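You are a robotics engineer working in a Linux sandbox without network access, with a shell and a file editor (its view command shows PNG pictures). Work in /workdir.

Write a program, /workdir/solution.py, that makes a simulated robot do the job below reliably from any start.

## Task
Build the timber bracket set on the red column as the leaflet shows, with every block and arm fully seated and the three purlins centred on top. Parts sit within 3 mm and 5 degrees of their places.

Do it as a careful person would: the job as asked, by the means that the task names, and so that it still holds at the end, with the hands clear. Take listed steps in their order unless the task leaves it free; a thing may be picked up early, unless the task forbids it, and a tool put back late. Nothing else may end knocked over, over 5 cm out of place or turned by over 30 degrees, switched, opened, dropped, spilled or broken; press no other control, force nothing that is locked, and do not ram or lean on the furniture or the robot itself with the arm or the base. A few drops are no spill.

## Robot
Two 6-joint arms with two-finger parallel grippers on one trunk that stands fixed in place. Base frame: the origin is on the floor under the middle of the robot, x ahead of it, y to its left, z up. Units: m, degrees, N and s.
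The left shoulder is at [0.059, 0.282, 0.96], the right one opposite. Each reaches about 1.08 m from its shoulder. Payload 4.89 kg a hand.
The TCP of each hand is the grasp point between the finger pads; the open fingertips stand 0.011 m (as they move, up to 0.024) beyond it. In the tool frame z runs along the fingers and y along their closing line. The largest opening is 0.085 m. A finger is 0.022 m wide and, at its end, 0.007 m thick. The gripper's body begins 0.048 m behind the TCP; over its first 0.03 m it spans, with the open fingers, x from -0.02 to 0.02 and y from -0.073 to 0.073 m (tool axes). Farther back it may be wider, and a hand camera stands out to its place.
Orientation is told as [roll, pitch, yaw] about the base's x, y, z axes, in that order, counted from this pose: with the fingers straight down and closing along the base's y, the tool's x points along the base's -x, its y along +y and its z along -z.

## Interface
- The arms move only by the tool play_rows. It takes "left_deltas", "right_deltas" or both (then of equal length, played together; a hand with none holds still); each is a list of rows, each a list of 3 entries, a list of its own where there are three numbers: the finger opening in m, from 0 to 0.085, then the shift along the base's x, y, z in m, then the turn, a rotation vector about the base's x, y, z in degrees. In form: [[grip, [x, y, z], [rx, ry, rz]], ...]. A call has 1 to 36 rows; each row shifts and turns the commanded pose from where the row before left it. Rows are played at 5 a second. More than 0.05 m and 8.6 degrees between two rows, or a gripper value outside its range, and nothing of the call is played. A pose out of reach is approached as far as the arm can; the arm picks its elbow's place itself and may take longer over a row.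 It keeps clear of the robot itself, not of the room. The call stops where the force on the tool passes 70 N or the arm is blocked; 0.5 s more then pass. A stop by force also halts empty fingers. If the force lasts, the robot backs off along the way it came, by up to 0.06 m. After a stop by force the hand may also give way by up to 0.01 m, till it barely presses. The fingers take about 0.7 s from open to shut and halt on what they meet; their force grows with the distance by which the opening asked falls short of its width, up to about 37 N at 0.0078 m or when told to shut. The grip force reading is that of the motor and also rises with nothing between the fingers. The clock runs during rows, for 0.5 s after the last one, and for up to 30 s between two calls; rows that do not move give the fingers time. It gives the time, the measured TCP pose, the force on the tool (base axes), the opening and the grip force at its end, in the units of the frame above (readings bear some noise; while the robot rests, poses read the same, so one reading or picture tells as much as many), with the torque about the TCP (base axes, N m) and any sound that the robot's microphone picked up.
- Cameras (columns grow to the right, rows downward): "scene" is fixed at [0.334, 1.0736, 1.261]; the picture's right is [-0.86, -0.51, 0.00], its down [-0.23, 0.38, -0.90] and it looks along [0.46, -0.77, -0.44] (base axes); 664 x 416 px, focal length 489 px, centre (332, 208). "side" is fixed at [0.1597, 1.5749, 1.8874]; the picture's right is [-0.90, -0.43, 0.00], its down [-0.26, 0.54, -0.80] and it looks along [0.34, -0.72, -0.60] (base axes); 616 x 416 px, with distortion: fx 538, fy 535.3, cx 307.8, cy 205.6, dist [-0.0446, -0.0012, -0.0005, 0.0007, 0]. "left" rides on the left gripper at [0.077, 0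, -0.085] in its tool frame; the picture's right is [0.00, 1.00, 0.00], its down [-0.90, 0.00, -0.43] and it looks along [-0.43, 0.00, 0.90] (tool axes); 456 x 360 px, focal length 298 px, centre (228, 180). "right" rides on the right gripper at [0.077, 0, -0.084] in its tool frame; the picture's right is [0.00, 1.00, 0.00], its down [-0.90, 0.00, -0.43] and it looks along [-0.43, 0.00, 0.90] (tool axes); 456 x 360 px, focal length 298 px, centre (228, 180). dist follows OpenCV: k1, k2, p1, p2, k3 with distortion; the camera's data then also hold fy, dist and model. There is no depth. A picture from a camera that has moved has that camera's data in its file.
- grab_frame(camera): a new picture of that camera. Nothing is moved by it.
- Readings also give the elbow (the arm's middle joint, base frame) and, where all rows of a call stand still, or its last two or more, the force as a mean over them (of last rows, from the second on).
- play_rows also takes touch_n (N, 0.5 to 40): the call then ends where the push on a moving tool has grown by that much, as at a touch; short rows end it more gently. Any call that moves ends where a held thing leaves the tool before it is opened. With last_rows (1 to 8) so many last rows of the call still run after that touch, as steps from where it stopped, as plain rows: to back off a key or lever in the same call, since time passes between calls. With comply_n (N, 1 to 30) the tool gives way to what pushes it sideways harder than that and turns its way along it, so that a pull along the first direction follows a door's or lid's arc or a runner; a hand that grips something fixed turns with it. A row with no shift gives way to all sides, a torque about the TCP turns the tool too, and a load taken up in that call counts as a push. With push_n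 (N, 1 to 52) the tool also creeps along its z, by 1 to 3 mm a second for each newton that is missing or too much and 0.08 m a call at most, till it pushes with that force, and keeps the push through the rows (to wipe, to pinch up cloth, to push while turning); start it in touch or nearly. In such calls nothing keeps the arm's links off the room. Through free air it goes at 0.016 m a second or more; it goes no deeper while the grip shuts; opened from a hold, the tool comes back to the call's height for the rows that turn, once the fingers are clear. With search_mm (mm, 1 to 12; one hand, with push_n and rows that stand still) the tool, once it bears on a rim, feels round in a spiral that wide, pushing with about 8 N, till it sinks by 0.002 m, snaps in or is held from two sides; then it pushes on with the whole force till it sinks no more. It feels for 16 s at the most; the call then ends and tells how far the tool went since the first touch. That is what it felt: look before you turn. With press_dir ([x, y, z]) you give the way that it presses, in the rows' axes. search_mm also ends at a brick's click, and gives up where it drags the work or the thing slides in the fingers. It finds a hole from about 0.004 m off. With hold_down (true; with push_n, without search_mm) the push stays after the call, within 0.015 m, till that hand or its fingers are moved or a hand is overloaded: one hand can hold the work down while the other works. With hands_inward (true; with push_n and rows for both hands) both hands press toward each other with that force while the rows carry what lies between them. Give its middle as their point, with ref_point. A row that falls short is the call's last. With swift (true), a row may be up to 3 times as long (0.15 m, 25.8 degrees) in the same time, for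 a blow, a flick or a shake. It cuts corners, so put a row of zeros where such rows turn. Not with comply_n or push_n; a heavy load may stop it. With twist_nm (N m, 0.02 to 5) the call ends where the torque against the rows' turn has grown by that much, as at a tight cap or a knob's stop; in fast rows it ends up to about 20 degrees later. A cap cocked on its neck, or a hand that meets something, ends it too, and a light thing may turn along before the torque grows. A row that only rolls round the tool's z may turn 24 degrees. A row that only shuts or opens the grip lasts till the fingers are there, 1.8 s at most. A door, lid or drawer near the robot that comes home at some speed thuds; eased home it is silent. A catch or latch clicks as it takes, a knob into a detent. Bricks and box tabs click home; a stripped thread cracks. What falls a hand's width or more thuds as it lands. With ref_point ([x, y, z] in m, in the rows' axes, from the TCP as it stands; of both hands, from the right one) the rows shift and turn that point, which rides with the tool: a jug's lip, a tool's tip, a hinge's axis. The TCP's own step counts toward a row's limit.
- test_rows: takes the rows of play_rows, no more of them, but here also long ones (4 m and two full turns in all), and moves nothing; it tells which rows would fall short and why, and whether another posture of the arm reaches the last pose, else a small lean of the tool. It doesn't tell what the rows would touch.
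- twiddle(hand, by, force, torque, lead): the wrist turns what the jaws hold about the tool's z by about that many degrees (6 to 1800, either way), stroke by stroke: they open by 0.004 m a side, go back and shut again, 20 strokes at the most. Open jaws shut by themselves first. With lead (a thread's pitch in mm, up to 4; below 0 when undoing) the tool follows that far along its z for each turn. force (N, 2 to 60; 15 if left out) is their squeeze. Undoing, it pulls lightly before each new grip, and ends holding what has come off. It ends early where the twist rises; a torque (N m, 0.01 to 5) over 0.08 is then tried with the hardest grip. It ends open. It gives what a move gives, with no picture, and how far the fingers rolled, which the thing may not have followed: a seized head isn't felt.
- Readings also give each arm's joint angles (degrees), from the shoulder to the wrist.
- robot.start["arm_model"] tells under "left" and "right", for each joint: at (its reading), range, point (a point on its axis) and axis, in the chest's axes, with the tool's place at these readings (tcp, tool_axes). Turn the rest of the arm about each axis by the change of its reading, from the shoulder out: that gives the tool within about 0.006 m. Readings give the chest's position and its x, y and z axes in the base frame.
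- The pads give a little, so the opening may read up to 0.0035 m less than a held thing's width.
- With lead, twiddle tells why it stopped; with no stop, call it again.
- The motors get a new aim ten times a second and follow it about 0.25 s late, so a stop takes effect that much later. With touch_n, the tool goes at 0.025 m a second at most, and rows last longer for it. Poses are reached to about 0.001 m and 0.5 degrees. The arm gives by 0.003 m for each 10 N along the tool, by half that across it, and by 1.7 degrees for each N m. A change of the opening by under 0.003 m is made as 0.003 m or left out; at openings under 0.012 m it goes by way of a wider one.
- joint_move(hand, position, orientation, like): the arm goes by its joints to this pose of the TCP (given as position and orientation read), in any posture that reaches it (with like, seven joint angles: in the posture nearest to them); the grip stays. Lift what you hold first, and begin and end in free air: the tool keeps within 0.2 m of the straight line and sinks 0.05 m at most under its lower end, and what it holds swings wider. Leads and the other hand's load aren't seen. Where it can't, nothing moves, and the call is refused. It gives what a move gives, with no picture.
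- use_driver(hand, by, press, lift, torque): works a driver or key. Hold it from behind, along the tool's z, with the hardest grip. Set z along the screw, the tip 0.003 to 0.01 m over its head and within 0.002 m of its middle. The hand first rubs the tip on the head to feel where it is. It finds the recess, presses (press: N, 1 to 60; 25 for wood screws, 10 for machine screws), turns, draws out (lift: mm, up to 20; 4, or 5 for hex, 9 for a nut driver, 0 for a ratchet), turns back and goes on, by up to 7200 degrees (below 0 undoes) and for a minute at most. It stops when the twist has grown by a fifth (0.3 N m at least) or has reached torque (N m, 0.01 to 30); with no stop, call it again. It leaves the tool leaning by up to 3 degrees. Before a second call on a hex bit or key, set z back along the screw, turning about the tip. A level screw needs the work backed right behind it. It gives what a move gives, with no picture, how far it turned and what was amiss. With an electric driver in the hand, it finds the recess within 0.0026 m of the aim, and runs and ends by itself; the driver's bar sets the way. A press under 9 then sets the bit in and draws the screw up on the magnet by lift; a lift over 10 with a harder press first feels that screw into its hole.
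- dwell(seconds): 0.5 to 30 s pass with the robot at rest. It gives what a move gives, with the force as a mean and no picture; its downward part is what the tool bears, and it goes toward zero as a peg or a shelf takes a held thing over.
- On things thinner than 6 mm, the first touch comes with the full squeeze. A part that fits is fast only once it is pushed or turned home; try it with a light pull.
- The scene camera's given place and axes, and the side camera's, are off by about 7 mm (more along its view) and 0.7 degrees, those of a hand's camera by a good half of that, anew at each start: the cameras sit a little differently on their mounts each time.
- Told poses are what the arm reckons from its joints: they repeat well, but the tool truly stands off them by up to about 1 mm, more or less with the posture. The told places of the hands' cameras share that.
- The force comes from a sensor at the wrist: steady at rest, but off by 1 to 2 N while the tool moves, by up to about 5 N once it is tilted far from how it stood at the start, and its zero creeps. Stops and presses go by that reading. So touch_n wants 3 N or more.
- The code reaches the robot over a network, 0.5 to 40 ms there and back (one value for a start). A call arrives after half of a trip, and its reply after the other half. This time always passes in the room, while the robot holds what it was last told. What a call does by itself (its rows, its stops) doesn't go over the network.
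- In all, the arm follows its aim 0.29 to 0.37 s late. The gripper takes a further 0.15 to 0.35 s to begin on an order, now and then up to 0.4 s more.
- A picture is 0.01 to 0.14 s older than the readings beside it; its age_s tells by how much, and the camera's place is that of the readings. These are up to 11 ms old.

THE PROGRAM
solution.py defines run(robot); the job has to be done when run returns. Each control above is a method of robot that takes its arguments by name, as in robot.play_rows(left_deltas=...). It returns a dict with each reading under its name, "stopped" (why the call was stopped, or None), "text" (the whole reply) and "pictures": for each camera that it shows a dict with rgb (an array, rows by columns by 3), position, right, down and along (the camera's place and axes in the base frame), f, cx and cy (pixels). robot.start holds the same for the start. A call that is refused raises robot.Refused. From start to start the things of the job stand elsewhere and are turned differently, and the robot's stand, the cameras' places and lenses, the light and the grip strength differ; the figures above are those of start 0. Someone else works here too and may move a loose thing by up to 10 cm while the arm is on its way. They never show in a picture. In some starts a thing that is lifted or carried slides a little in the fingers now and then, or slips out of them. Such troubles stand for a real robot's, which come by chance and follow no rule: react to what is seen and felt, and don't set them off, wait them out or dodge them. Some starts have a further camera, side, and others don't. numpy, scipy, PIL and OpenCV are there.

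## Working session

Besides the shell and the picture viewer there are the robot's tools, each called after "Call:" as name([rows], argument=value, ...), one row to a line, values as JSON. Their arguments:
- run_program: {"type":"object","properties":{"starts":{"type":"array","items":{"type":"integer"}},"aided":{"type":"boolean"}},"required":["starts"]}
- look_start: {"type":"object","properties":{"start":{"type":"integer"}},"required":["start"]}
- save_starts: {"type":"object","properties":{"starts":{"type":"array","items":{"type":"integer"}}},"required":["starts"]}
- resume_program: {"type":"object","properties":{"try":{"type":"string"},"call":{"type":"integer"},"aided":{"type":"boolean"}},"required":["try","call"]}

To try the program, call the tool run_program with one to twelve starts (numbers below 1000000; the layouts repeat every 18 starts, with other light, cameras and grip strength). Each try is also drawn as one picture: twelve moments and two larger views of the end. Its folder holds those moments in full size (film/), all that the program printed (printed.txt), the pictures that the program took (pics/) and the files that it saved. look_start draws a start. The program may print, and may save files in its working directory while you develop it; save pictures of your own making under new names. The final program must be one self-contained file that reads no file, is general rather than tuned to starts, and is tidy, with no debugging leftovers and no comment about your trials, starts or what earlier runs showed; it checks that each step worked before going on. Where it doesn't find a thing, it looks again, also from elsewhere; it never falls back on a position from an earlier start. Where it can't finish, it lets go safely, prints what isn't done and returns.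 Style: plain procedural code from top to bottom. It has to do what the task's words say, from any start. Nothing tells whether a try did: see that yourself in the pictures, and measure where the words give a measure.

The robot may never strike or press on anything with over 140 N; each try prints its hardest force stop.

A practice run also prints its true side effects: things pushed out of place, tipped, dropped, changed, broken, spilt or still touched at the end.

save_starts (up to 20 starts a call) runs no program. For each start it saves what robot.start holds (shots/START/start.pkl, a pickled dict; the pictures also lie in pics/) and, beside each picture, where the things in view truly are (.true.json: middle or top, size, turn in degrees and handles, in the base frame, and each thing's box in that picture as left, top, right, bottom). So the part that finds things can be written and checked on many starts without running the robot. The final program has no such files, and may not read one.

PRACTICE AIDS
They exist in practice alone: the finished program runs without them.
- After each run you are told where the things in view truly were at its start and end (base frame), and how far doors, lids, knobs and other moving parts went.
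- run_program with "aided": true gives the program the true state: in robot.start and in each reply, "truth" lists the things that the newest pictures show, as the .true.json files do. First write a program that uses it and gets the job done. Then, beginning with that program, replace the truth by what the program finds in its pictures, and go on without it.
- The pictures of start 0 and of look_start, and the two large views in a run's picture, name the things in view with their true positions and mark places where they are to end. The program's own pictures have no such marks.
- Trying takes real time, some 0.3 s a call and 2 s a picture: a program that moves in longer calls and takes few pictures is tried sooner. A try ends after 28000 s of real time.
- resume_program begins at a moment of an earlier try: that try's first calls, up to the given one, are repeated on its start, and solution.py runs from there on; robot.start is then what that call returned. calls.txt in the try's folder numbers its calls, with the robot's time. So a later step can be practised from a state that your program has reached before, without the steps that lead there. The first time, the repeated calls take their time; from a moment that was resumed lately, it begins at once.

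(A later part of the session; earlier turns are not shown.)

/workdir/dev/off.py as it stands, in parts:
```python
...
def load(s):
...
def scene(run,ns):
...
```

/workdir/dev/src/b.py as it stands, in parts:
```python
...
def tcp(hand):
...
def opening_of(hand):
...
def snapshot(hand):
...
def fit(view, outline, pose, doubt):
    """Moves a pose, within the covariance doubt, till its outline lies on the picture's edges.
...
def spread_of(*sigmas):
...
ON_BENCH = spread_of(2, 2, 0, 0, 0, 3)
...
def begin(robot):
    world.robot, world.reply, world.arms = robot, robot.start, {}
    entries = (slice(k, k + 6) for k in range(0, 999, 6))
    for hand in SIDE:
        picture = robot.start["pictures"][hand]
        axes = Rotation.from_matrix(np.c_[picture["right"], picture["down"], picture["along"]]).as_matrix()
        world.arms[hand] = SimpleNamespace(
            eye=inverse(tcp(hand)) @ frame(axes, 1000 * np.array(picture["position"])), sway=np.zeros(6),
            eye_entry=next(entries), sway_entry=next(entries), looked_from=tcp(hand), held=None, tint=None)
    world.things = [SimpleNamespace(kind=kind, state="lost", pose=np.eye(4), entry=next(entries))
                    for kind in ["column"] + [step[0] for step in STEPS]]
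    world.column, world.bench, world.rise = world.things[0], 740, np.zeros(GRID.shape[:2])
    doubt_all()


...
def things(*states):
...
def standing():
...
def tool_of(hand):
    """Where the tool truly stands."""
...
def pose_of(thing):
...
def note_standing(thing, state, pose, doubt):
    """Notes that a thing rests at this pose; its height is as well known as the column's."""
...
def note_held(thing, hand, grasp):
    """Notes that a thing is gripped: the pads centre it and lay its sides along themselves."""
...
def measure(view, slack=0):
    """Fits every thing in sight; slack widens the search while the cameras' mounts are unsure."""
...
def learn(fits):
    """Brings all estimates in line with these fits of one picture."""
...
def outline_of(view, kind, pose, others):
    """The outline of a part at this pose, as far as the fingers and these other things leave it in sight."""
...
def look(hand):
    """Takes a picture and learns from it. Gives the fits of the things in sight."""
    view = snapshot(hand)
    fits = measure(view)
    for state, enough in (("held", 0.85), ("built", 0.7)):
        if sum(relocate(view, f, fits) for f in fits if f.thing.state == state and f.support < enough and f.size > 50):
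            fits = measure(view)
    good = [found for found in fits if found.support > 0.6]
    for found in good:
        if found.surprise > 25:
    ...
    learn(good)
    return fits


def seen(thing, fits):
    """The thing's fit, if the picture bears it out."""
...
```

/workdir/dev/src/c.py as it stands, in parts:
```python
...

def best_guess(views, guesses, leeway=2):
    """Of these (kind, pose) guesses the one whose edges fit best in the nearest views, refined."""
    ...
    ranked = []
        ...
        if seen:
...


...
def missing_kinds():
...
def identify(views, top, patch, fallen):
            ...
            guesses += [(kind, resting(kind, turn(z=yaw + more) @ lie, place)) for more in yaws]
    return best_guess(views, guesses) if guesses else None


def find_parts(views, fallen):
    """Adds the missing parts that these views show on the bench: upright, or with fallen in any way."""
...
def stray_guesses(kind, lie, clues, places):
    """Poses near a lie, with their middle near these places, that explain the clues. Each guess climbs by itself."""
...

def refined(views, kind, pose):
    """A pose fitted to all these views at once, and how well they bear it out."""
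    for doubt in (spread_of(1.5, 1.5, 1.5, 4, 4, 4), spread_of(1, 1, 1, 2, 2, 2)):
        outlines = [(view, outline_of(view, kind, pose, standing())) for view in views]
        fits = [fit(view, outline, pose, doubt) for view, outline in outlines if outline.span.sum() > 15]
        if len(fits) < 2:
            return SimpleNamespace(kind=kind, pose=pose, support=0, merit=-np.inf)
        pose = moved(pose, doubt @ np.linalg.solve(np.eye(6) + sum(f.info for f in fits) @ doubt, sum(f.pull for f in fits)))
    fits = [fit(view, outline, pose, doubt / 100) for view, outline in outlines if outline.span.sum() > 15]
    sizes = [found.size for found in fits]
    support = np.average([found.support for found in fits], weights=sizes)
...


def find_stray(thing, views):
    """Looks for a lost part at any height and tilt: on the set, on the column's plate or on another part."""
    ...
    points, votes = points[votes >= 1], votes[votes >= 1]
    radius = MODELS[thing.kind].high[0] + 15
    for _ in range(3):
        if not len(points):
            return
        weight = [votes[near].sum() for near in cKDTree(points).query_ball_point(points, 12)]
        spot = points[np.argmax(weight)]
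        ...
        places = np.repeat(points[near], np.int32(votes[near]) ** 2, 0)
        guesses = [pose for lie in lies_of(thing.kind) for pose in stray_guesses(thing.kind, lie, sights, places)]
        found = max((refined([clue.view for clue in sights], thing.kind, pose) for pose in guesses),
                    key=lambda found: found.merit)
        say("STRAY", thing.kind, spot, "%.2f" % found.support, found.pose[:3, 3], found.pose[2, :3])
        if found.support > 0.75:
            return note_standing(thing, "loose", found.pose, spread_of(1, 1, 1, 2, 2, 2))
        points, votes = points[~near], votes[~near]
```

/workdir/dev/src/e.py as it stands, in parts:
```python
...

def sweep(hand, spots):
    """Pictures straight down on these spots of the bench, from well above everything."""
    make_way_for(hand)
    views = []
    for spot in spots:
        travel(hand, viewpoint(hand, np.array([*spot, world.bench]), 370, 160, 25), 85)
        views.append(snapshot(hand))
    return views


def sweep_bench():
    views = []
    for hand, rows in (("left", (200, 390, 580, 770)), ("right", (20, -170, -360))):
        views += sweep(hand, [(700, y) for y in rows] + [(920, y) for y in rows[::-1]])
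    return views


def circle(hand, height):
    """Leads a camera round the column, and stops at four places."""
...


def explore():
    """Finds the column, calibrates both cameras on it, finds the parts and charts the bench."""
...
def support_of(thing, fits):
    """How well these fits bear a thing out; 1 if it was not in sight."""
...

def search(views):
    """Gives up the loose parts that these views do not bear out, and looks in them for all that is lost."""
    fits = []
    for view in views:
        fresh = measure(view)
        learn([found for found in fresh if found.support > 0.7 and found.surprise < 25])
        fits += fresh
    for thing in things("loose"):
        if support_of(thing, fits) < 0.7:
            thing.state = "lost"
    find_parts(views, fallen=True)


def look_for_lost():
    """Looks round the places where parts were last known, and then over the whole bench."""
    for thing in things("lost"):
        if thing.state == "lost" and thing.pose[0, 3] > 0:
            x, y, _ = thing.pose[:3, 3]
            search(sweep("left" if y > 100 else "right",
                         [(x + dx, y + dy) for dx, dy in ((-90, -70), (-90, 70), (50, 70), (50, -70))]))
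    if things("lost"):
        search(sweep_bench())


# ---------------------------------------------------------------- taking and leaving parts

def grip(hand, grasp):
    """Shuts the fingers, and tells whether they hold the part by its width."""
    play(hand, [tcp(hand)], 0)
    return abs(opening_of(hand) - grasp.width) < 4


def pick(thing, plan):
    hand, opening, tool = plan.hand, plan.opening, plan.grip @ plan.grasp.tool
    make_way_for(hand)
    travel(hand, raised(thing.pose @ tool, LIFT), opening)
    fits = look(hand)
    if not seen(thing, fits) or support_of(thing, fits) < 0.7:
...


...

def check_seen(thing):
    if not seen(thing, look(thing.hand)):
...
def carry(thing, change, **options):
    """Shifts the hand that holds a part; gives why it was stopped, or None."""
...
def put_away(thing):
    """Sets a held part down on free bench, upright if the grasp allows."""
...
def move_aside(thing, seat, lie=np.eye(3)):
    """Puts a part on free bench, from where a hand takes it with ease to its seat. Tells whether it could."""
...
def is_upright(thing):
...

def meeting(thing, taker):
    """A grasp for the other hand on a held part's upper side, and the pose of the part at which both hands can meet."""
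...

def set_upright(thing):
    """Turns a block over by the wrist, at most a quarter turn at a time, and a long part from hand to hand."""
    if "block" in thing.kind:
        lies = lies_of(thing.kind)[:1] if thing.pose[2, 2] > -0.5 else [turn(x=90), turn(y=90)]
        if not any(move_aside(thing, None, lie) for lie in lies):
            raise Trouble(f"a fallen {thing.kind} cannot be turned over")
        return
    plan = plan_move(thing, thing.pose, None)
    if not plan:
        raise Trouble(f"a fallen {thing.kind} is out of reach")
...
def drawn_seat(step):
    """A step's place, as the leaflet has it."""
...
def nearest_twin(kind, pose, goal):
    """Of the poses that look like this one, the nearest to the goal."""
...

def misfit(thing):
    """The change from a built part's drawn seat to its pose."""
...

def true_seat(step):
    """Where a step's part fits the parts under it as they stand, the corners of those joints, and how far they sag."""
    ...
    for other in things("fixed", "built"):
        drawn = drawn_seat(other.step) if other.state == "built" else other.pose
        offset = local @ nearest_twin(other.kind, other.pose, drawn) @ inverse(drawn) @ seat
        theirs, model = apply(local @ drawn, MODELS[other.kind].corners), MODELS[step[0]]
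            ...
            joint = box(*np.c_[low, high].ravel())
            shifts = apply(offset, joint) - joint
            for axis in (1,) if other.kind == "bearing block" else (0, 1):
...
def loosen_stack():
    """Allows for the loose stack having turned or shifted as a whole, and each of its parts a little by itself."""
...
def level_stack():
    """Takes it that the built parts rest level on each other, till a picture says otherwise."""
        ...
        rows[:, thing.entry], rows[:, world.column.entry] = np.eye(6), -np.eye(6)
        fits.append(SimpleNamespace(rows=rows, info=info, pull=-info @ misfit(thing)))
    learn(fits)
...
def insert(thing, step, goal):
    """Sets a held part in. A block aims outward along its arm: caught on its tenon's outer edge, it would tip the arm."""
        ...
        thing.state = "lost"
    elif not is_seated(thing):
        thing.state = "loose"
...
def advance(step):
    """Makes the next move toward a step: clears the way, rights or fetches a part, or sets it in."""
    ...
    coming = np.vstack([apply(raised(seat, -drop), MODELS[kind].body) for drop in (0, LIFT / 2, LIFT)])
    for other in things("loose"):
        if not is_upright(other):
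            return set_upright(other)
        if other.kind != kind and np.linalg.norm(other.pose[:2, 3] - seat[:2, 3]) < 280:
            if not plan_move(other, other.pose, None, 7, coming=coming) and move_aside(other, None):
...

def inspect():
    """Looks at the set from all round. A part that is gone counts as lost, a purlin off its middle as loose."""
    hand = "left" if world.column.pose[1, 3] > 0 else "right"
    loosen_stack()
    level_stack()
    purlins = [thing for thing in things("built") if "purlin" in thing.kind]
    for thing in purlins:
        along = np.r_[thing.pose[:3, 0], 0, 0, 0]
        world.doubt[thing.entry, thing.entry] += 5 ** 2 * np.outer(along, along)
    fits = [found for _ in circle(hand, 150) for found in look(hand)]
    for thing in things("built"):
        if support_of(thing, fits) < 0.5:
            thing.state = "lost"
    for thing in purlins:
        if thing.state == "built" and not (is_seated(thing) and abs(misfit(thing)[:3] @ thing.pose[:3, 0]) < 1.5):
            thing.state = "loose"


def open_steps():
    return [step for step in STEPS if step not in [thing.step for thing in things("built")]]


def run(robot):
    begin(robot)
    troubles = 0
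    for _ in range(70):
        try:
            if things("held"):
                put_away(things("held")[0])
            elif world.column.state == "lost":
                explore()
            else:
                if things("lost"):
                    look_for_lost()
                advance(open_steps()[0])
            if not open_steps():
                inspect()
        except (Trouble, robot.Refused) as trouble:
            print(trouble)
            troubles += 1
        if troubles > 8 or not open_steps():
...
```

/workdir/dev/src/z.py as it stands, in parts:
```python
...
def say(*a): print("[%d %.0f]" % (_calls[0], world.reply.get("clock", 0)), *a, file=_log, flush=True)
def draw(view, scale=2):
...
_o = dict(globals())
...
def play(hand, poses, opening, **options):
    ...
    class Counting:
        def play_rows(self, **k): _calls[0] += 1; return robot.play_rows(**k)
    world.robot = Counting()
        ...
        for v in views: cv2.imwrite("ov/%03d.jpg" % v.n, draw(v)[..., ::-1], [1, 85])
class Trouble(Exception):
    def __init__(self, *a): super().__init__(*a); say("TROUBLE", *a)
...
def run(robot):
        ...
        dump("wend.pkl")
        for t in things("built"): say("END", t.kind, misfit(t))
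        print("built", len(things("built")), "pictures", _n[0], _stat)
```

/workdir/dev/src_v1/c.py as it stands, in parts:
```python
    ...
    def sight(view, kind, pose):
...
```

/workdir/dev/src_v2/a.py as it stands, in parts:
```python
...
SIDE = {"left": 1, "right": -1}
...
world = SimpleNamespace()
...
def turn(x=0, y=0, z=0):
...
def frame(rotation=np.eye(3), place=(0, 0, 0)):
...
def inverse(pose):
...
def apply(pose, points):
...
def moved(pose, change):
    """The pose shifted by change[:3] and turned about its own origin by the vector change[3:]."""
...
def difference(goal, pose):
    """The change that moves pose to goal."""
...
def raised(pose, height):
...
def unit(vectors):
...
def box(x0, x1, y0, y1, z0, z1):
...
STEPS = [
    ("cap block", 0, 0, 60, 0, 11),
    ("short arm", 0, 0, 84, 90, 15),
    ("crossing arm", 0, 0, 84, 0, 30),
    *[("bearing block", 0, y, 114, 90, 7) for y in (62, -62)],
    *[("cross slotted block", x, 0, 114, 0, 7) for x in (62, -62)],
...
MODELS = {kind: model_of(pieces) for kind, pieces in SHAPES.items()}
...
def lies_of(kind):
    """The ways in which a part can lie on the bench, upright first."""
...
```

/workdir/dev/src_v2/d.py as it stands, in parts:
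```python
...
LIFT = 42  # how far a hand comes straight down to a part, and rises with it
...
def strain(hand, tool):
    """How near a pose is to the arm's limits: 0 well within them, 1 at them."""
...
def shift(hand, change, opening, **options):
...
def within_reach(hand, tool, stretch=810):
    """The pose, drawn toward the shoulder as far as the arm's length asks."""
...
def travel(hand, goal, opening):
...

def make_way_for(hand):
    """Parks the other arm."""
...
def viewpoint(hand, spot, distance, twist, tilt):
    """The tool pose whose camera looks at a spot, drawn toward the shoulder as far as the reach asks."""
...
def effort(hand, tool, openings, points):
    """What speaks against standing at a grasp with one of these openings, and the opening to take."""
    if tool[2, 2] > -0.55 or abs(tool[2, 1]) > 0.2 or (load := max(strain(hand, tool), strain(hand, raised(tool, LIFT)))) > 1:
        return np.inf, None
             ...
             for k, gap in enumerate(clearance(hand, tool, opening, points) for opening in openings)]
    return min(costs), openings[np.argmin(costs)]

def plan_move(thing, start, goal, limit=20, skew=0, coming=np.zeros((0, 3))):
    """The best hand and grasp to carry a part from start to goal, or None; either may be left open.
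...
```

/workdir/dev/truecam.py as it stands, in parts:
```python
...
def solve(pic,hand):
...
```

```bash
cd /workdir; cat dev/off.py; echo ------; cat dev/x4.py; echo ------; cat dev/x5.py; echo -----; cat dev/x2.txt; echo ------; cat dev/fake.py; ls runs | tail -20
```

```text
import pickle,glob,json,time,sys
for f in 'abcd': exec(compile(open(f'/workdir/dev/src/{f}.py').read(),f+'.py','exec'))
from sheet import sheet
np.set_printoptions(precision=2,suppress=True,linewidth=200)
def load(s):
    d=glob.glob(f'/workdir/runs/0[01][09]_start{s}')[0]
    log=pickle.load(open(d+'/log.pkl','rb'))
    begin(SimpleNamespace(start=pickle.load(open(f'/workdir/shots/{s}/start.pkl','rb'))))
    vs=[]
    for tag,hand,T,pic in log:
        world.reply={hand+'_position':T[:3,3]/1000,hand+'_orientation':Rotation.from_matrix(T[:3,:3]@DOWN).as_euler('xyz',degrees=True),hand+'_grip_width':.085}
        v=view_of(hand,pic); v.tag=tag; v.rgb=pic['rgb']; vs.append(v)
    return vs
def draw(view,things=None,scale=2,held=True):
    im=cv2.resize(np.clip(view.image,0,255).astype(np.uint8),None,fx=scale,fy=scale,interpolation=cv2.INTER_CUBIC)
    cam=camera_of(view)
    things=world.things if things is None else things
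    shown=[(t.kind,inverse(cam)@pose_of(t,cam)) for t in things]
    for o in outlines_of(view,shown):
        for p in o.spots[::2]:
            x,y=np.round((p+.5)*scale-.5).astype(int); im[y,x]=(0,255,255)
    return im
def plan_pic(vs):
    top=plan_view(vs,world.bench+13)
    im=(np.dstack([top.wood,top.bench*.4+top.wood*.6,top.orange])*255).astype(np.uint8)
    im=cv2.resize(im,None,fx=2,fy=2,interpolation=cv2.INTER_NEAREST)
    for t in world.things:
        c=apply(t.pose,MODELS[t.kind].corners)[:,:2]
        h=cv2.convexHull(np.round(((c-GRID[0,0])[:,::-1]/CELL+.25)*2).astype(np.int32))
        cv2.polylines(im,[h],True,(255,0,0),1)
        cv2.putText(im,t.kind[:7]+' %.2f'%getattr(t,'sup',0),tuple(h[0,0].tolist()),0,.35,(255,255,255),1)
    return im

def restore(s):
    vars(world).update(pickle.load(open(f'/workdir/dev/w{s}.pkl','rb')))
def shot(run,n):
    hand,pic,st=pickle.load(open(f'/workdir/runs/{run}/ov/{n:03d}.pkl','rb')); vars(world).update(st)
    pic['rgb']=cv2.imdecode(pic['rgb'],1); return view_of(hand,pic)
exec(compile(open('/workdir/dev/src/e.py').read(),'e.py','exec'))
def say(*a): print(*a)
def scene(run,ns):
    vars(world).update(pickle.load(open(sorted(glob.glob(f'/workdir/runs/{run}/w*.pkl'))[0],'rb')))
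    return [shot(run,n) for n in ns]
def draw(view, scale=2, only=None):
    im = cv2.resize(np.clip(view.image * 1.25, 0, 255).astype(np.uint8), None, fx=scale, fy=scale, interpolation=cv2.INTER_CUBIC)
    cam = camera_of(view); ts=[t for t in world.things if t.state != "lost" and (t.state != "held" or t.hand == view.hand)]
    for t,o in zip(ts,outlines_of(view, [(t.kind, inverse(cam) @ pose_of(t)) for t in ts])):
        for p in o.spots if only is None or t is only else []:
            x, y = np.round((p + .5) * scale - .5).astype(int); im[y:y + 2, x:x + 2] = (0, 255, 255)
    return im
def crops(views,spot,only=None,r=60,scale=4,name='a'):
    out=[]
    for v in views:
        im=np.pad(draw(v,scale,only),((r*scale,)*2,(r*scale,)*2,(0,0)))
        x,y=(np.clip(pixels(v,apply(inverse(camera_of(v)),spot)),0,v.size)*scale).astype(int)
        out.append(im[y:y+2*r*scale,x:x+2*r*scale])
    while len(out)%4: out.append(out[0]*0)
    cv2.imwrite(f'/workdir/dev/{name}.png',np.vstack([np.hstack(out[k:k+4]) for k in range(0,len(out),4)])[...,::-1])
------
import sys; sys.path.insert(0,'/workdir/dev')
from off import *
vs=scene('015_start8',range(126,130)); t=things('lost')[0]; t0=time.time()
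for v in vs: learn([f for f in measure(v) if f.support>.7])
find_stray(t,vs); print(time.time()-t0,t.state)
crops(vs,t.pose[:3,3],t,r=50)
------
import sys,re; sys.path.insert(0,'/workdir/dev')
from off import *
def say(*a): log.append(' '.join(map(str,a[3:4])))
import off; off.say=say
for run in sys.argv[1:]:
    n=0; seen_=set(); ns=[]
    for l in open(f'/workdir/runs/{run}/dev.txt'):
        if m:=re.search(r'look (\d+)',l): n=int(m[1]); ns=[]
        if ' sweep ' in l or ' circle ' in l: n+=1; ns.append(n)
        if (m:=re.search(r'SEARCH (.*) loose \[(.*?)\] \[(.*?)\]',l)) and len(ns)==4:
            vs=scene(run,ns); ts=[t for t in things('lost') if t.kind==m[1]]
            if not ts: continue
            t=ts[0]; log=[]; t0=time.time()
            for v in vs: learn([f for f in measure(v) if f.support>.7 and f.surprise<25])
            find_stray(t,vs); p=np.array(m[2].split(),float); mid=(MODELS[t.kind].low+MODELS[t.kind].high)/2
            print(run,ns[0],t.kind,t.state,log,apply(t.pose,mid)-p-mid,t.pose[2,:3],'%.0fs'%(time.time()-t0),flush=True)
-----
def run(robot):
    vars(world).update(pickle.load(open('/workdir/runs/015_start3/w0232.pkl','rb')))
    vars(world).update(pickle.load(open('/workdir/runs/015_start3/ov/112.pkl','rb'))[2])
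    world.robot, world.reply = robot, robot.start
    T0=tcp('left')
    def F(): return np.array(world.reply['left_wrist_force'])
    def tr():
        r=robot.grab_frame(camera='left')
        return [(t['name'][:9],t['centre'],t['tilt'],t['yaw']) for t in r['truth'] if t['name'][:5] in('cross',) and abs(t['centre'][1]-.16)<.02]
    for dx,dy in [(0.5,0),(1,0),(1.5,0),(2,0),(2.6,0),(0.8,0.7),(0.8,1.4),(0.8,-0.7),(0.8,-1.4),(0.3,0),(0,0)]:
        goal=moved(T0,np.array([dx,dy,0,0,0,0.]))
        for k in range(12):
            top=moved(goal,np.array([0,0,30,0,0,6.]))
            play('left',[top,top,goal],0)
            if np.abs(difference(goal,tcp('left'))[:2]).max()<0.17: break
        F0=F(); s=f"{dx} {dy} at {difference(tcp('left'),T0)[:3]}"
        for z in (-5,-7,-9.5):
            d=z-(tcp('left')[2,3]-T0[2,3])
            st=shift('left',[0,0,d,0,0,0],0,stride=2,touch_n=4)
            s+=f" | {difference(tcp('left'),T0)[:3].round(1)} F{(F()-F0).round(1)}"+('S' if st else '')
            if st or (F()-F0)[2]>2.5: break
        print(s); print('      ',tr())
        shift('left',[0,0,12,0,0,0],0,stride=3)
------
# dry run of planning and routes without pictures
from off import *
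exec(compile(open('/workdir/dev/src/e.py').read(),'e.py','exec'))
class Fake:
    Refused=RuntimeError
    def play_rows(self,**k):
        hand='left' if 'left_deltas' in k else 'right'; T=tcp(hand)
        for g,d,r in k[hand+'_deltas']:
            assert np.linalg.norm(d)<=.05 and np.linalg.norm(r)<=8.6,(d,r)
            T=moved(T,np.r_[np.array(d)*1000,r]); p=posture(hand,T)
            if p.stretch>815 or abs(p.twist)>174: print('   LIMIT',hand,round(p.stretch),round(p.twist),sys._getframe(2).f_code.co_name)
            self.rows+=1
        self.rows+=3
        r=dict(world.reply); r[hand+'_position']=T[:3,3]/1000; r[hand+'_orientation']=Rotation.from_matrix(T[:3,:3]@DOWN).as_euler('xyz',degrees=True)
        r[hand+'_grip_width']=g if g else self.w/1000; r['stopped']=None
        return r
def look(hand): return [SimpleNamespace(thing=t,support=1,size=100,surprise=0,change=np.zeros(6)) for t in world.things]
_pick=pick
def desc(p):
    g=p.grasp.tool; tip=g[:3,3]+fingertip(p.grasp.width)*g[:3,2]
    return '%s%d,%d,%d c%.1f%s'%(p.hand[0].upper(),round(np.arctan2(-g[0,2],-g[2,2])/RAD),round(tip[0]),tip[2],p.cost,'n' if p.opening<p.grasp.width+10 else '')
def pick(thing,plan):
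    world.robot.w=plan.grasp.width; out.append(('ASIDE ' if sys._getframe(1).f_code.co_name!='advance' else '')+desc(plan)+(' skew' if plan.opening==85 else '')); _pick(thing,plan)
last=[0]; _route=route
def route(*a):
    last[0]=a; return _route(*a)
import off; off.route=route
if __name__=='__main__':
  for s in eval(sys.argv[1]):
    restore(s); world.robot=Fake(); world.robot.rows=0; world.reply=pickle.load(open(f'/workdir/shots/{s}/start.pkl','rb')); t0=time.time(); out=[]
    try:
        for hand in ("right", "left"):
            make_way_for(hand)
            for twist, tilt in ((90, 10), (0, -12), (-80, 10), (-150, 25)):
                travel(hand, viewpoint(hand, world.column.pose[:3, 3] + [0, 0, 30], 250, twist, tilt), 85)
        for k in range(40):
            for t in things('lost'): t.state='loose'
            if not open_steps(): break
            step=open_steps()[0]; advance(step)
        inspect(); out.append('open %d'%len(open_steps()))
    except Trouble as e:
        out.append('TROUBLE %s %s'%(e,step)); pickle.dump(({k:v for k,v in vars(world).items() if k!='robot'},last[0],step),open(f'/tmp/f{s}.pkl','wb'))
    print(s,world.column.pose[:2,3].round(),'%.0fs cpu %.0fs sim'%(time.time()-t0,world.robot.rows/5),' | '.join(out),flush=True)
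011_start0
012_start0
013_start0
014_start12
014_start3
014_start9
015_start0
015_start1
015_start10
015_start11
015_start2
015_start3
015_start4
015_start5
015_start6
015_start7
015_start8
015_start9
016_start3
017_start3
```

```bash
cd /workdir; for d in runs/015_*; do echo == $d; grep -n -B2 "slipped out" $d/dev.txt | cut -c1-170; grep "TROUBLE" $d/dev.txt | grep -v slipped | cut -c1-120 | head -5; done
```

```text
== runs/015_start0
[344 506] TROUBLE the cross slotted block does not go in
[444 630] TROUBLE the cross slotted block does not go in
== runs/015_start1
926-[546 831] play right bring 24 [ 802.9 -267.2  890.5] err 337.0 F [ 1.  -1.6  0. ] w 0.0 stopped in row 5 (right hand): the held thing left the tool; the commanded pos
927-[546 831] TROUBLE the right arm was stopped: stopped in row 5 (right hand): the held thing left the tool; the commanded pose is now the measured one
928:[546 831] TROUBLE a bearing block slipped out of the fingers
--
1194-[694 1044] play left bring 18 [765.5 218.3 946.6] err 200.9 F [-0.2  0.5 -0.3] w 0.0 stopped in row 9 (left hand): the held thing left the tool; the commanded pose i
1195-[694 1044] TROUBLE the left arm was stopped: stopped in row 9 (left hand): the held thing left the tool; the commanded pose is now the measured one
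1196:[694 1044] TROUBLE a short purlin slipped out of the fingers
[546 831] TROUBLE the right arm was stopped: stopped in row 5 (right hand): the held thing left the tool; the commanded 
[694 1044] TROUBLE the left arm was stopped: stopped in row 9 (left hand): the held thing left the tool; the commanded p
== runs/015_start10
1043-[610 962] play right grip 1 [1000.  -277.9  767.9] err 0.0 F [ 2.1 -0.6 -1.2] w 34.0 
1044-[611 963] play right pick 1 [ 999.8 -277.7  810.1] err 0.2 F [ 1.8  0.3 -1.8] w 0.0 stopped in row 4 (right hand): the held thing left the tool; the commanded pose i
1045:[611 963] TROUBLE a bearing block slipped out of the fingers
[683 1058] TROUBLE the bearing block did not stay in its seat
== runs/015_start11
== runs/015_start2
[142 246] TROUBLE the fingers missed a bearing block
== runs/015_start3
163-[126 213] play right grip 1 [646.7 153.7 777. ] err 0.1 F [-0.5 -0.8  0.3] w 19.9 
164-[127 214] play right pick 1 [646.  153.4 819. ] err 0.7 F [-0.1 -0.6 -1.1] w 0.0 stopped in row 4 (right hand): the held thing left the tool; the commanded pose is no
165:[127 214] TROUBLE a crossing arm slipped out of the fingers
[329 489] TROUBLE the cross slotted block does not go in
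[692 1005] TROUBLE a bearing block is not where it was
== runs/015_start4
== runs/015_start5
728-[457 743] play right bring 44 [756.2 -71.8 976.8] err 163.0 F [-0.4  0.8 -0.4] w 0.0 stopped in row 36 (right hand): the held thing left the tool; the commanded pose 
729-[457 743] TROUBLE the right arm was stopped: stopped in row 36 (right hand): the held thing left the tool; the commanded pose is now the measured one
730:[457 743] TROUBLE a bearing block slipped out of the fingers
--
1222-[732 1167] play left grip 1 [827.9 362.1 769.1] err 0.1 F [ 1.3 -0.6  0.6] w 20.1 
1223-[733 1168] play left pick 1 [827.6 362.1 810.8] err 0.3 F [ 0.6 -0.1  0.7] w 0.0 stopped in row 4 (left hand): the held thing left the tool; the commanded pose is no
1224:[733 1168] TROUBLE a long purlin slipped out of the fingers
[49 100] TROUBLE a cap block is not where it was
[457 743] TROUBLE the right arm was stopped: stopped in row 36 (right hand): the held thing left the tool; the commanded
== runs/015_start6
== runs/015_start7
== runs/015_start8
[292 438] TROUBLE the cross slotted block did not stay in its seat
[430 635] TROUBLE the cross slotted block has slid too far in the fingers
[468 704] TROUBLE the cross slotted block did not stay in its seat
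[505 754] TROUBLE the cross slotted block did not stay in its seat
[561 858] TROUBLE the cross slotted block has slid too far in the fingers
== runs/015_start9
34-[53 107] play left pick 1 [903.  412.8 810.7] err 0.5 F [ 0.5  0.5 -0.2] w 45.3 stopped in row 4 (left hand): the held thing left the tool; the commanded pose is now t
35-[54 114] play left bring 27 [771.   62.5 871.7] err 1.3 F [-0.7  0.1  0.1] w 0.0 
36:[54 114] TROUBLE a cap block slipped out of the fingers
--
642-[383 574] play right bring 10 [779.8 -11.5 970.7] err 44.4 F [0.8 0.5 0.1] w 0.0 stopped in row 6 (right hand): the held thing left the tool; the commanded pose is no
643-[383 574] TROUBLE the right arm was stopped: stopped in row 6 (right hand): the held thing left the tool; the commanded pose is now the measured one
644:[383 574] TROUBLE a bearing block slipped out of the fingers
[292 427] TROUBLE the crossing arm does not go in
[383 574] TROUBLE the right arm was stopped: stopped in row 6 (right hand): the held thing left the tool; the commanded 
[711 1012] TROUBLE the beam does not go in
```

```bash
cd /workdir/dev; cp -r src src_v3; python3 - <<'EOF'
import re
p='src/c.py'; s=open(p).read()
old=s[s.index('def refined('):s.index('def find_stray(')]
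new='''def refined(views, kind, pose):
    """A pose fitted to all these views at once."""
    for doubt in (spread_of(1.5, 1.5, 1.5, 4, 4, 4), spread_of(1, 1, 1, 2, 2, 2)):
        fits = fits_in(views, kind, pose, doubt)
        info, pull = sum((f.info for f in fits), np.zeros((6, 6))), sum((f.pull for f in fits), np.zeros(6))
        pose = moved(pose, doubt @ np.linalg.solve(np.eye(6) + info @ doubt, pull))
    return pose


'''
s=s.replace(old,new)
s=s.replace('''def best_guess(views, guesses, leeway=2):''','''def fits_in(views, kind, pose, doubt):
    outlines = [(view, outline_of(view, kind, pose, standing())) for view in views]
    return [fit(view, outline, pose, doubt) for view, outline in outlines if outline.span.sum() > 15]


def judged(views, kind, pose):
    """How well these views, two at least, bear out this very pose."""
    fits = fits_in(views, kind, pose, spread_of(0.1, 0.1, 0.1, 0.2, 0.2, 0.2))
    sizes = [found.size for found in fits]
    support = np.average([found.support for found in fits], weights=sizes) if len(fits) > 1 else 0
    return SimpleNamespace(kind=kind, pose=pose, support=support, merit=(support - 0.6) * max(1, sum(sizes)))


def best_guess(views, guesses, leeway=2):''')
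old=s[s.index('        found = max((refined('):s.index('        if found.support > 0.75:')]
new='''        nearest = [clue.view for clue in sights]
        found = max((judged(nearest, kind, refined(nearest, kind, pose)) for pose in guesses), key=lambda f: f.merit)
'''
s=s.replace(old,new)
s=s.replace('''    radius = MODELS[thing.kind].high[0] + 15
''','''    kind, radius = thing.kind, MODELS[thing.kind].high[0] + 15
''').replace('for lie in lies_of(thing.kind) for pose in stray_guesses(thing.kind, lie','for lie in lies_of(kind) for pose in stray_guesses(kind, lie')
open(p,'w').write(s)
EOF
cat > x6.py <<'EOF'
import sys,re; sys.path.insert(0,'/workdir/dev')
from off import *
import off
_id=off.identify
def identify(views,*a):
    f=_id(views,*a)
    if f: out.append('%s %.2f/%.2f z%.1f'%(f.kind[:7],f.support,judged(views,f.kind,f.pose).support,f.pose[2,2]))
    return f
off.identify=identify
for run in sys.argv[1:]:
    n=0; ns=[]
    for l in open(f'/workdir/runs/{run}/dev.txt'):
        if m:=re.search(r'look (\d+)',l): n=int(m[1]); ns=[]
        if ' sweep ' in l or ' circle ' in l: n+=1; ns.append(n)
        if (m:=re.search(r'SEARCH (.*) loose \[(.*?)\] \[(.*?)\]',l)) and len(ns)==4:
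            vs=scene(run,ns); ns=[]; out=[]
            for v in vs: learn([f for f in measure(v) if f.support>.7 and f.surprise<25])
            find_parts(vs,True); print(run,out,flush=True)
    # exploration views, with the calibration at the first step
    vs=scene(run,range(1,15)); vars(world).update(pickle.load(open(sorted(glob.glob(f'/workdir/runs/{run}/w*.pkl'))[0],'rb')))
    for arm in world.arms.values(): arm.sway*=0
    r=[]
    for t in things('loose'):
        t.state='lost'; r.append(judged(vs,t.kind,t.pose).support); t.state='loose'
    print(run,'overview',np.sort(r)[:8],flush=True)
EOF
export OMP_NUM_THREADS=1 OPENBLAS_NUM_THREADS=1
(python3 x6.py 015_start{0,1,2,3,4,5} > /tmp/a.txt 2>&1 &  python3 x6.py 015_start{6,7,8,9,10,11} > /tmp/b.txt 2>&1; wait); cat /tmp/a.txt /tmp/b.txt
```

```text
015_start0 ['bearing 0.93/0.90 z1.0']
015_start0 ['cross s 0.89/0.89 z1.0']
015_start0 ['cross s 0.91/0.89 z1.0']
015_start0 ['short a 0.97/0.97 z1.0']
015_start0 ['bearing 0.52/0.00 z1.0', 'bearing 0.46/0.00 z1.0', 'bearing 0.96/0.95 z1.0']
015_start0 overview [0.9  0.91 0.91 0.92 0.92 0.93 0.93 0.94]
015_start1 ['cross s 0.90/0.89 z1.0']
015_start1 ['bearing 0.57/0.00 z1.0', 'bearing 0.96/0.96 z1.0']
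015_start1 ['short p 0.89/0.91 z1.0']
015_start1 overview [0.89 0.91 0.92 0.92 0.93 0.93 0.94 0.94]
015_start2 ['bearing 0.91/0.89 z1.0']
015_start2 overview [0.86 0.87 0.87 0.89 0.9  0.91 0.91 0.91]
015_start3 ['crossin 0.92/0.94 z1.0']
015_start3 ['cross s 0.88/0.87 z1.0']
015_start3 ['bearing 0.98/0.96 z1.0']
015_start3 overview [0.84 0.88 0.88 0.89 0.91 0.92 0.92 0.92]
015_start4 ['short a 0.94/0.95 z1.0']
015_start4 ['bearing 0.93/0.93 z1.0']
015_start4 ['bearing 0.96/0.95 z1.0']
015_start4 overview [0.89 0.9  0.9  0.9  0.91 0.93 0.93 0.93]
015_start5 ['cap blo 0.56/0.55 z0.5', 'cap blo 0.91/0.91 z1.0']
015_start5 ['long ar 0.97/0.97 z1.0']
015_start5 ['bearing 0.95/0.93 z1.0']
015_start5 ['long pu 0.93/0.94 z1.0']
015_start5 overview [0.67 0.9  0.9  0.91 0.92 0.94 0.94 0.95]
015_start6 ['short a 0.94/0.94 z1.0']
015_start6 ['bearing 0.93/0.93 z1.0']
015_start6 overview [0.85 0.88 0.9  0.9  0.91 0.92 0.92 0.93]
015_start7 ['bearing 0.88/0.87 z1.0']
015_start7 ['bearing 0.35/0.00 z0.5', 'bearing 0.92/0.91 z1.0', 'bearing 0.39/0.00 z0.0']
015_start7 overview [0.82 0.85 0.86 0.89 0.9  0.9  0.91 0.92]
015_start8 ['cross s 0.90/0.90 z1.0', 'cross s 0.91/0.91 z1.0']
015_start8 ['cross s 0.48/0.47 z0.5']
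015_start8 ['cross s 0.60/0.00 z1.0', 'cross s 0.73/0.77 z0.0']
015_start8 overview [0.81 0.84 0.84 0.85 0.85 0.87 0.88 0.9 ]
015_start9 ['crossin 0.99/0.98 z1.0']
015_start9 ['bearing 0.33/0.00 z0.5', 'bearing 0.98/0.96 z1.0']
015_start9 ['beam 0.99/0.99 z1.0']
015_start9 overview [0.9  0.92 0.92 0.94 0.94 0.94 0.94 0.94]
015_start10 ['bearing 0.93/0.94 z1.0']
015_start10 ['bearing 0.94/0.94 z1.0', 'bearing 0.42/0.00 z0.0']
015_start10 overview [0.   0.88 0.92 0.92 0.92 0.94 0.94 0.94]
015_start11 overview [0.84 0.86 0.88 0.88 0.9  0.9  0.91 0.92]
```

```bash
cd /workdir/dev; python3 - <<'EOF'
def sub(p, pairs):
    s=open(p).read()
    for a,b in pairs:
        if isinstance(a,tuple):
            i=s.index(a[0]); j=s.index(a[1],i) if a[1] else len(s); s=s[:i]+b+s[j:]
        else:
            assert s.count(a)==1,(p,a,s.count(a)); s=s.replace(a,b)
    open(p,'w').write(s)
open('sub.py','w').write('''def sub(p, pairs):
    s=open(p).read()
    for a,b in pairs:
        if isinstance(a,tuple):
            i=s.index(a[0]); j=s.index(a[1],i) if a[1] else len(s); s=s[:i]+b+s[j:]
        else:
            assert s.count(a)==1,(p,a,s.count(a)); s=s.replace(a,b)
    open(p,'w').write(s)
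''')
sub('src/b.py',[
(('def look(hand):','    fits = measure(view)\n    for state'),'''def study(view):
    """Learns from a picture. Gives the fits of the things in sight."""
'''),
('def seen(thing, fits):','''def look(hand):
    return study(snapshot(hand))


def seen(thing, fits):'''),
('world.robot, world.reply, world.arms = robot, robot.start, {}','world.robot, world.reply, world.arms, world.troubles = robot, robot.start, {}, 0'),
])
sub('src/c.py',[
('''    return best_guess(views, guesses) if guesses else None
''','''    found = best_guess(views, guesses) if guesses else None
    if found and fallen and judged(views, found.kind, found.pose).support < 0.8:
        return None
    return found
'''),
('''            return note_standing(thing, "loose", found.pose, spread_of(1, 1, 1, 2, 2, 2))''','''            return note_standing(thing, "loose", found.pose, spread_of(1.5, 1.5, 1.5, 3, 3, 3))'''),
])
sub('src/d.py',[
(('    if tool[2, 2] > -0.55 or abs(tool[2, 1]) > 0.2','    return min(costs)'),'''    slant = abs(tool[2, 1])
    if tool[2, 2] > -0.55 or slant > 0.6 or (load := max(strain(hand, tool), strain(hand, raised(tool, LIFT)))) > 1:
        return np.inf, None
    costs = [3 * load + 4 * slant + 0.4 * k + (max(0, 6 - gap) / 2 if gap > 1.5 else np.inf)
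             for k, gap in enumerate(clearance(hand, tool, opening, points) for opening in openings)]
'''),
('def make_way_for(hand):','''def withdraw(hand):
    """Lifts a hand over everything, with its fingers as they are."""
    height = world.bench + 260 - tcp(hand)[2, 3]
    if height > 20:
        travel(hand, within_reach(hand, raised(tcp(hand), height)), min(85, max(0, opening_of(hand))))


def make_way_for(hand):'''),
])
sub('src/e.py',[
(('def sweep(hand, spots):','def sweep_bench'),'''def sweep(hand, spots):
    """Pictures straight down on these spots of the bench; after each trouble from slightly other places."""
    make_way_for(hand)
    views = []
    for spot in spots + 25 * np.sin(np.array([2, 3]) * world.troubles):
        travel(hand, viewpoint(hand, np.array([*spot, world.bench]), 370, 160, 25), 85)
        views.append(snapshot(hand))
    return views


def sweep_round(place):
    return sweep("left" if place[1] > 100 else "right", place[:2] + [(-90, -70), (-90, 70), (50, 70), (50, -70)])


'''),
(('def search(views):','# ---------------------------------------------------------------- taking'),'''def search(views):
    """Gives up the loose parts that these views do not bear out, and looks in them for all that is lost."""
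    fits = [found for view in views for found in study(view)]
    for thing in things("loose"):
        if support_of(thing, fits) < 0.7:
            thing.state = "lost"
    find_parts(views, fallen=True)


def search_anywhere(views):
    """Searches these views for parts that lie flat, then for those that do not. One may have fallen into its seat."""
    search(views)
    for kind in missing_kinds():
        for thing in things("lost"):
            if thing.kind == kind and not find_stray(thing, views):
                break
    for thing, step in product(things("loose"), STEPS):
        if thing.kind == step[0] and step in open_steps() and is_seated(thing, step):
            thing.state, thing.step = "built", step


def look_for_lost():
    """Looks round the places where parts were last known, then round the column, and then over the whole bench."""
    for hand in SIDE:
        withdraw(hand)
    for thing in things("lost"):
        if thing.state == "lost" and thing.pose[0, 3] > 0:
            search_anywhere(sweep_round(thing.pose[:3, 3]))
    if things("lost"):
        search_anywhere([snapshot(column_hand()) for _ in circle(column_hand(), 120)])
    if things("lost"):
        search_anywhere(sweep_bench())
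    if things("lost"):
        raise Trouble("not found: " + ", ".join(missing_kinds()))


'''),
('def circle(hand, height):','''def column_hand():
    return "left" if world.column.pose[1, 3] > 0 else "right"


def circle(hand, height):'''),
(('def pick(thing, plan):','def check_seen'),'''def backed(tool, distance):
    """A grasp, raised as steeply as its fingers can pass the part."""
    return frame(tool[:3, :3], tool[:3, 3] + distance * unit([0, 0, 1] - tool[2, 1] * tool[:3, 1]))


def pick(thing, plan):
    hand, opening, tool = plan.hand, plan.opening, plan.grip @ plan.grasp.tool
    make_way_for(hand)
    travel(hand, backed(thing.pose @ tool, LIFT), opening)
    fits = look(hand)
    if not seen(thing, fits) or support_of(thing, fits) < 0.7:
        thing.state = "lost"
        raise Trouble(f"a {thing.kind} is not where it was")
    shift(hand, difference(backed(thing.pose @ tool, LIFT - 6), tool_of(hand)), opening)
    if shift(hand, difference(thing.pose @ tool, tool_of(hand)), opening, touch_n=6) or not grip(hand, plan.grasp):
        play(hand, [tcp(hand)], opening)
        play(hand, [backed(tcp(hand), LIFT)], opening)
        thing.state = "lost"
        raise Trouble(f"the fingers missed a {thing.kind}")
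    thing.pose = thing.pose @ plan.grip
    note_held(thing, hand, plan.grasp)
    carry(thing, [0, 0, LIFT, 0, 0, 0])


def check_held(thing):
    if opening_of(thing.hand) < thing.grasp.width - 4:
        play(thing.hand, [tcp(thing.hand)], 0, still=6)
    if opening_of(thing.hand) < 8:
        note_standing(thing, "lost", pose_of(thing), ON_BENCH)
        raise Trouble(f"a {thing.kind} slipped out of the fingers")


'''),
('''def meeting(thing, taker):''','''def top_of(thing):
    return apply(thing.pose, MODELS[thing.kind].corners)[:, 2].max()


def is_astray(thing):
    """Whether a loose part does anything but stand on the bench."""
    return not is_upright(thing) or top_of(thing) > world.bench + MODELS[thing.kind].high[2] + 5


def meeting(thing, taker):'''),
(('def set_upright(thing):','    plan = plan_move(thing, thing.pose, None)\n    if not plan'),'''def set_upright(thing):
    """Stands a part on the bench. The wrist turns a block by a quarter turn at most; a long part changes hands."""
    if "block" in thing.kind or is_upright(thing):
        lies = [np.eye(3)] if thing.pose[2, 2] > -0.5 or is_upright(thing) else [turn(x=90), turn(y=90)]
        if not any(move_aside(thing, None, lie) for lie in lies):
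            raise Trouble(f"a fallen {thing.kind} cannot be stood up")
        return
'''),
(('def misfit(thing):','def true_seat'),'''def misfit(thing, step):
    """The change from a step's drawn seat to a part's pose."""
    return difference(nearest_twin(thing.kind, thing.pose, drawn_seat(step)), drawn_seat(step))


def is_seated(thing, step):
    off = misfit(thing, step)
    across = 1.5 if "purlin" in thing.kind and abs(off[:3] @ thing.pose[:3, 0]) > 1.5 else 3
    return abs(off[2]) < 1.5 and np.hypot(*off[3:5]) < 2.5 and abs(off[5]) < 4 and np.hypot(*off[:2]) < across


def joint_between(step, other):
    """The corners of the space that a step's part shares with a thing, as drawn and in the step's frame, or None."""
    drawn = drawn_seat(other.step) if other.state == "built" else other.pose
    theirs, model = apply(inverse(drawn_seat(step)) @ drawn, MODELS[other.kind].corners), MODELS[step[0]]
    low, high = np.maximum(model.low, theirs.min(0)), np.minimum(model.high, theirs.max(0))
    return box(*np.c_[low, high].ravel()) if (high - low > 1).all() else None


def is_uppermost(thing):
    later = [other for other in things("built") if STEPS.index(other.step) > STEPS.index(thing.step)]
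    return all(joint_between(thing.step, other) is None for other in later)


'''),
(('        drawn = drawn_seat(other.step) if other.state == "built" else other.pose\n        offset','            shifts = apply'),'''        if (joint := joint_between(step, other)) is not None:
            drawn = drawn_seat(other.step) if other.state == "built" else other.pose
            offset = local @ nearest_twin(other.kind, other.pose, drawn) @ inverse(drawn) @ seat
'''),
('pull=-info @ misfit(thing)','pull=-info @ misfit(thing, thing.step)'),
('    elif not is_seated(thing):','    elif not is_seated(thing, step):'),
('''    for other in things("loose"):
        if not is_upright(other):
            return set_upright(other)
''','''    if astray := [thing for thing in things("loose") if is_astray(thing)]:
        return set_upright(max(astray, key=top_of))
    for other in things("loose"):
'''),
(('def inspect():',None),'''def inspect():
    """Looks at the set from all round. An uppermost part that is gone counts as lost, one out of place as loose."""
    loosen_stack()
    level_stack()
    for thing in things("built"):
        along = np.r_[thing.pose[:3, 0], 0, 0, 0] * ("purlin" in thing.kind)
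        world.doubt[thing.entry, thing.entry] += 5 ** 2 * np.outer(along, along)
    fits = [found for _ in circle(column_hand(), 150) for found in look(column_hand())]
    for thing in sorted(things("built"), key=lambda thing: -STEPS.index(thing.step)):
        if is_uppermost(thing) and support_of(thing, fits) < 0.5:
            thing.state = "lost"
        elif is_uppermost(thing) and not is_seated(thing, thing.step):
            thing.state = "loose"


def open_steps():
    return [step for step in STEPS if step not in [thing.step for thing in things("built")]]


def build():
    """Makes move after move. The set is inspected after each trouble, and when it is complete."""
    inspected = True
    for _ in range(150):
        try:
            if things("held"):
                put_away(things("held")[0])
            elif world.column.state == "lost":
                explore()
            elif things("lost"):
                look_for_lost()
            elif not inspected:
                inspect()
                inspected = True
            elif open_steps():
                advance(open_steps()[0])
                inspected = bool(open_steps())
            else:
                return
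        except (Trouble, world.robot.Refused) as trouble:
            print(trouble)
            inspected, world.troubles = not things("built"), world.troubles + 1
            if world.troubles > 15:
                return


def run(robot):
    begin(robot)
    build()
    for hand in SIDE:
        make_way_for(hand)
    for step in open_steps():
        print("not done:", step)
'''),
])
sub('src/c.py',[
('''        if not len(points):
            return
''','''        if not len(points):
            break
'''),
(('            return note_standing(thing, "loose", found.pose, spread_of(1.5',None),'''            note_standing(thing, "loose", found.pose, spread_of(1.5, 1.5, 1.5, 3, 3, 3))
            return True
        points, votes = points[~near], votes[~near]
    return False
'''),
])
sub('src/z.py',[
('say("END", t.kind, misfit(t))','say("END", t.kind, misfit(t, t.step))'),
(('def search(views):','class Trouble'),'''def search_anywhere(views):
    lost = things("lost"); before = {id(t): t.pose for t in world.things}; _o["search_anywhere"](views)
    for t in world.things:
        if any(t is l for l in lost) or t.state == "lost" or np.abs(t.pose - before[id(t)]).max() > 3: say("SEARCH", views[0].n, t.kind, t.state, t.pose[:3, 3], t.pose[2, :3], "was", before[id(t)][:3, 3])
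    if len(views) < 8:
        for v in views: cv2.imwrite("ov/%03d.jpg" % v.n, draw(v)[..., ::-1], [1, 85])
def find_stray(thing, views):
    t0 = time.process_time(); r = _o["find_stray"](thing, views); say("STRAY", thing.kind, r, "%.0fs" % (time.process_time() - t0)); return r
def inspect():
    was = things("built"); _o["inspect"](); say("INSPECT", [(t.kind, t.state, misfit(t, t.step)) for t in was if t.state != "built"])
'''),
('        def play_rows(self, **k)','        Refused = robot.Refused\n        def play_rows(self, **k)'),
])
EOF
grep -n "misfit(\|is_seated(" src/*.py; sed -n 1,200p ../runs/015_start4/calls.txt | head -5; ls ../runs/015_start4/w*; grep STEP ../runs/015_start4/dev.txt
```

```text
src/e.py:74:        if thing.kind == step[0] and step in open_steps() and is_seated(thing, step):
src/e.py:293:def misfit(thing, step):
src/e.py:298:def is_seated(thing, step):
src/e.py:299:    off = misfit(thing, step)
src/e.py:350:        fits.append(SimpleNamespace(rows=rows, info=info, pull=-info @ misfit(thing, thing.step)))
src/e.py:426:    elif not is_seated(thing, step):
src/e.py:464:        elif is_uppermost(thing) and not is_seated(thing, thing.step):
src/z.py:76:    was = things("built"); _o["inspect"](); say("INSPECT", [(t.kind, t.state, misfit(t, t.step)) for t in was if t.state != "built"])
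src/z.py:85:        for t in things("built"): say("END", t.kind, misfit(t, t.step))
1 2.8 s play_rows
2 8.3 s play_rows
3 8.3 s grab_frame
4 10.7 s play_rows
5 10.7 s grab_frame
../runs/015_start4/w0047.pkl
../runs/015_start4/w0069.pkl
../runs/015_start4/w0112.pkl
../runs/015_start4/w0151.pkl
../runs/015_start4/w0176.pkl
../runs/015_start4/w0196.pkl
../runs/015_start4/w0220.pkl
../runs/015_start4/w0298.pkl
../runs/015_start4/w0328.pkl
../runs/015_start4/w0363.pkl
../runs/015_start4/w0383.pkl
../runs/015_start4/w0413.pkl
../runs/015_start4/w0451.pkl
../runs/015_start4/w0475.pkl
../runs/015_start4/w0501.pkl
../runs/015_start4/w0526.pkl
../runs/015_start4/w0572.pkl
../runs/015_start4/w0597.pkl
../runs/015_start4/w0619.pkl
../runs/015_start4/w0650.pkl
../runs/015_start4/w0680.pkl
../runs/015_start4/w0717.pkl
../runs/015_start4/w0753.pkl
../runs/015_start4/wend.pkl
[47 89] STEP 0 ('cap block', 0, 0, 60, 0, 11)
[69 132] STEP 1 ('short arm', 0, 0, 84, 90, 15)
[112 187] STEP 2 ('crossing arm', 0, 0, 84, 0, 30)
[151 241] STEP 3 ('bearing block', 0, 62, 114, 90, 7)
[176 281] STEP 4 ('bearing block', 0, -62, 114, 90, 7)
[196 309] STEP 5 ('cross slotted block', 62, 0, 114, 0, 7)
[220 366] STEP 5 ('cross slotted block', 62, 0, 114, 0, 7)
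[298 463] STEP 6 ('cross slotted block', -62, 0, 114, 0, 7)
[328 509] STEP 7 ('short arm', 62, 0, 128, 90, 9)
[363 558] STEP 8 ('short arm', -62, 0, 128, 90, 9)
[383 589] STEP 9 ('long arm', 0, 0, 128, 90, 9)
[413 631] STEP 10 ('beam', 0, 0, 128, 0, 30)
[451 682] STEP 11 ('bearing block', 62, 62, 158, 90, 7)
[475 737] STEP 11 ('bearing block', 62, 62, 158, 90, 7)
[501 785] STEP 12 ('bearing block', -62, -62, 158, 90, 7)
[526 827] STEP 13 ('bearing block', 62, -62, 158, 90, 7)
[572 887] STEP 14 ('bearing block', -62, 62, 158, 90, 7)
[597 927] STEP 15 ('bearing block', 0, 120, 158, 90, 7)
[619 970] STEP 15 ('bearing block', 0, 120, 158, 90, 7)
[650 1016] STEP 16 ('bearing block', 0, -120, 158, 90, 7)
[680 1064] STEP 17 ('short purlin', 62, 0, 172, 90, 9)
[717 1115] STEP 18 ('short purlin', -62, 0, 172, 90, 9)
[753 1162] STEP 19 ('long purlin', 0, 0, 172, 90, 9)
```

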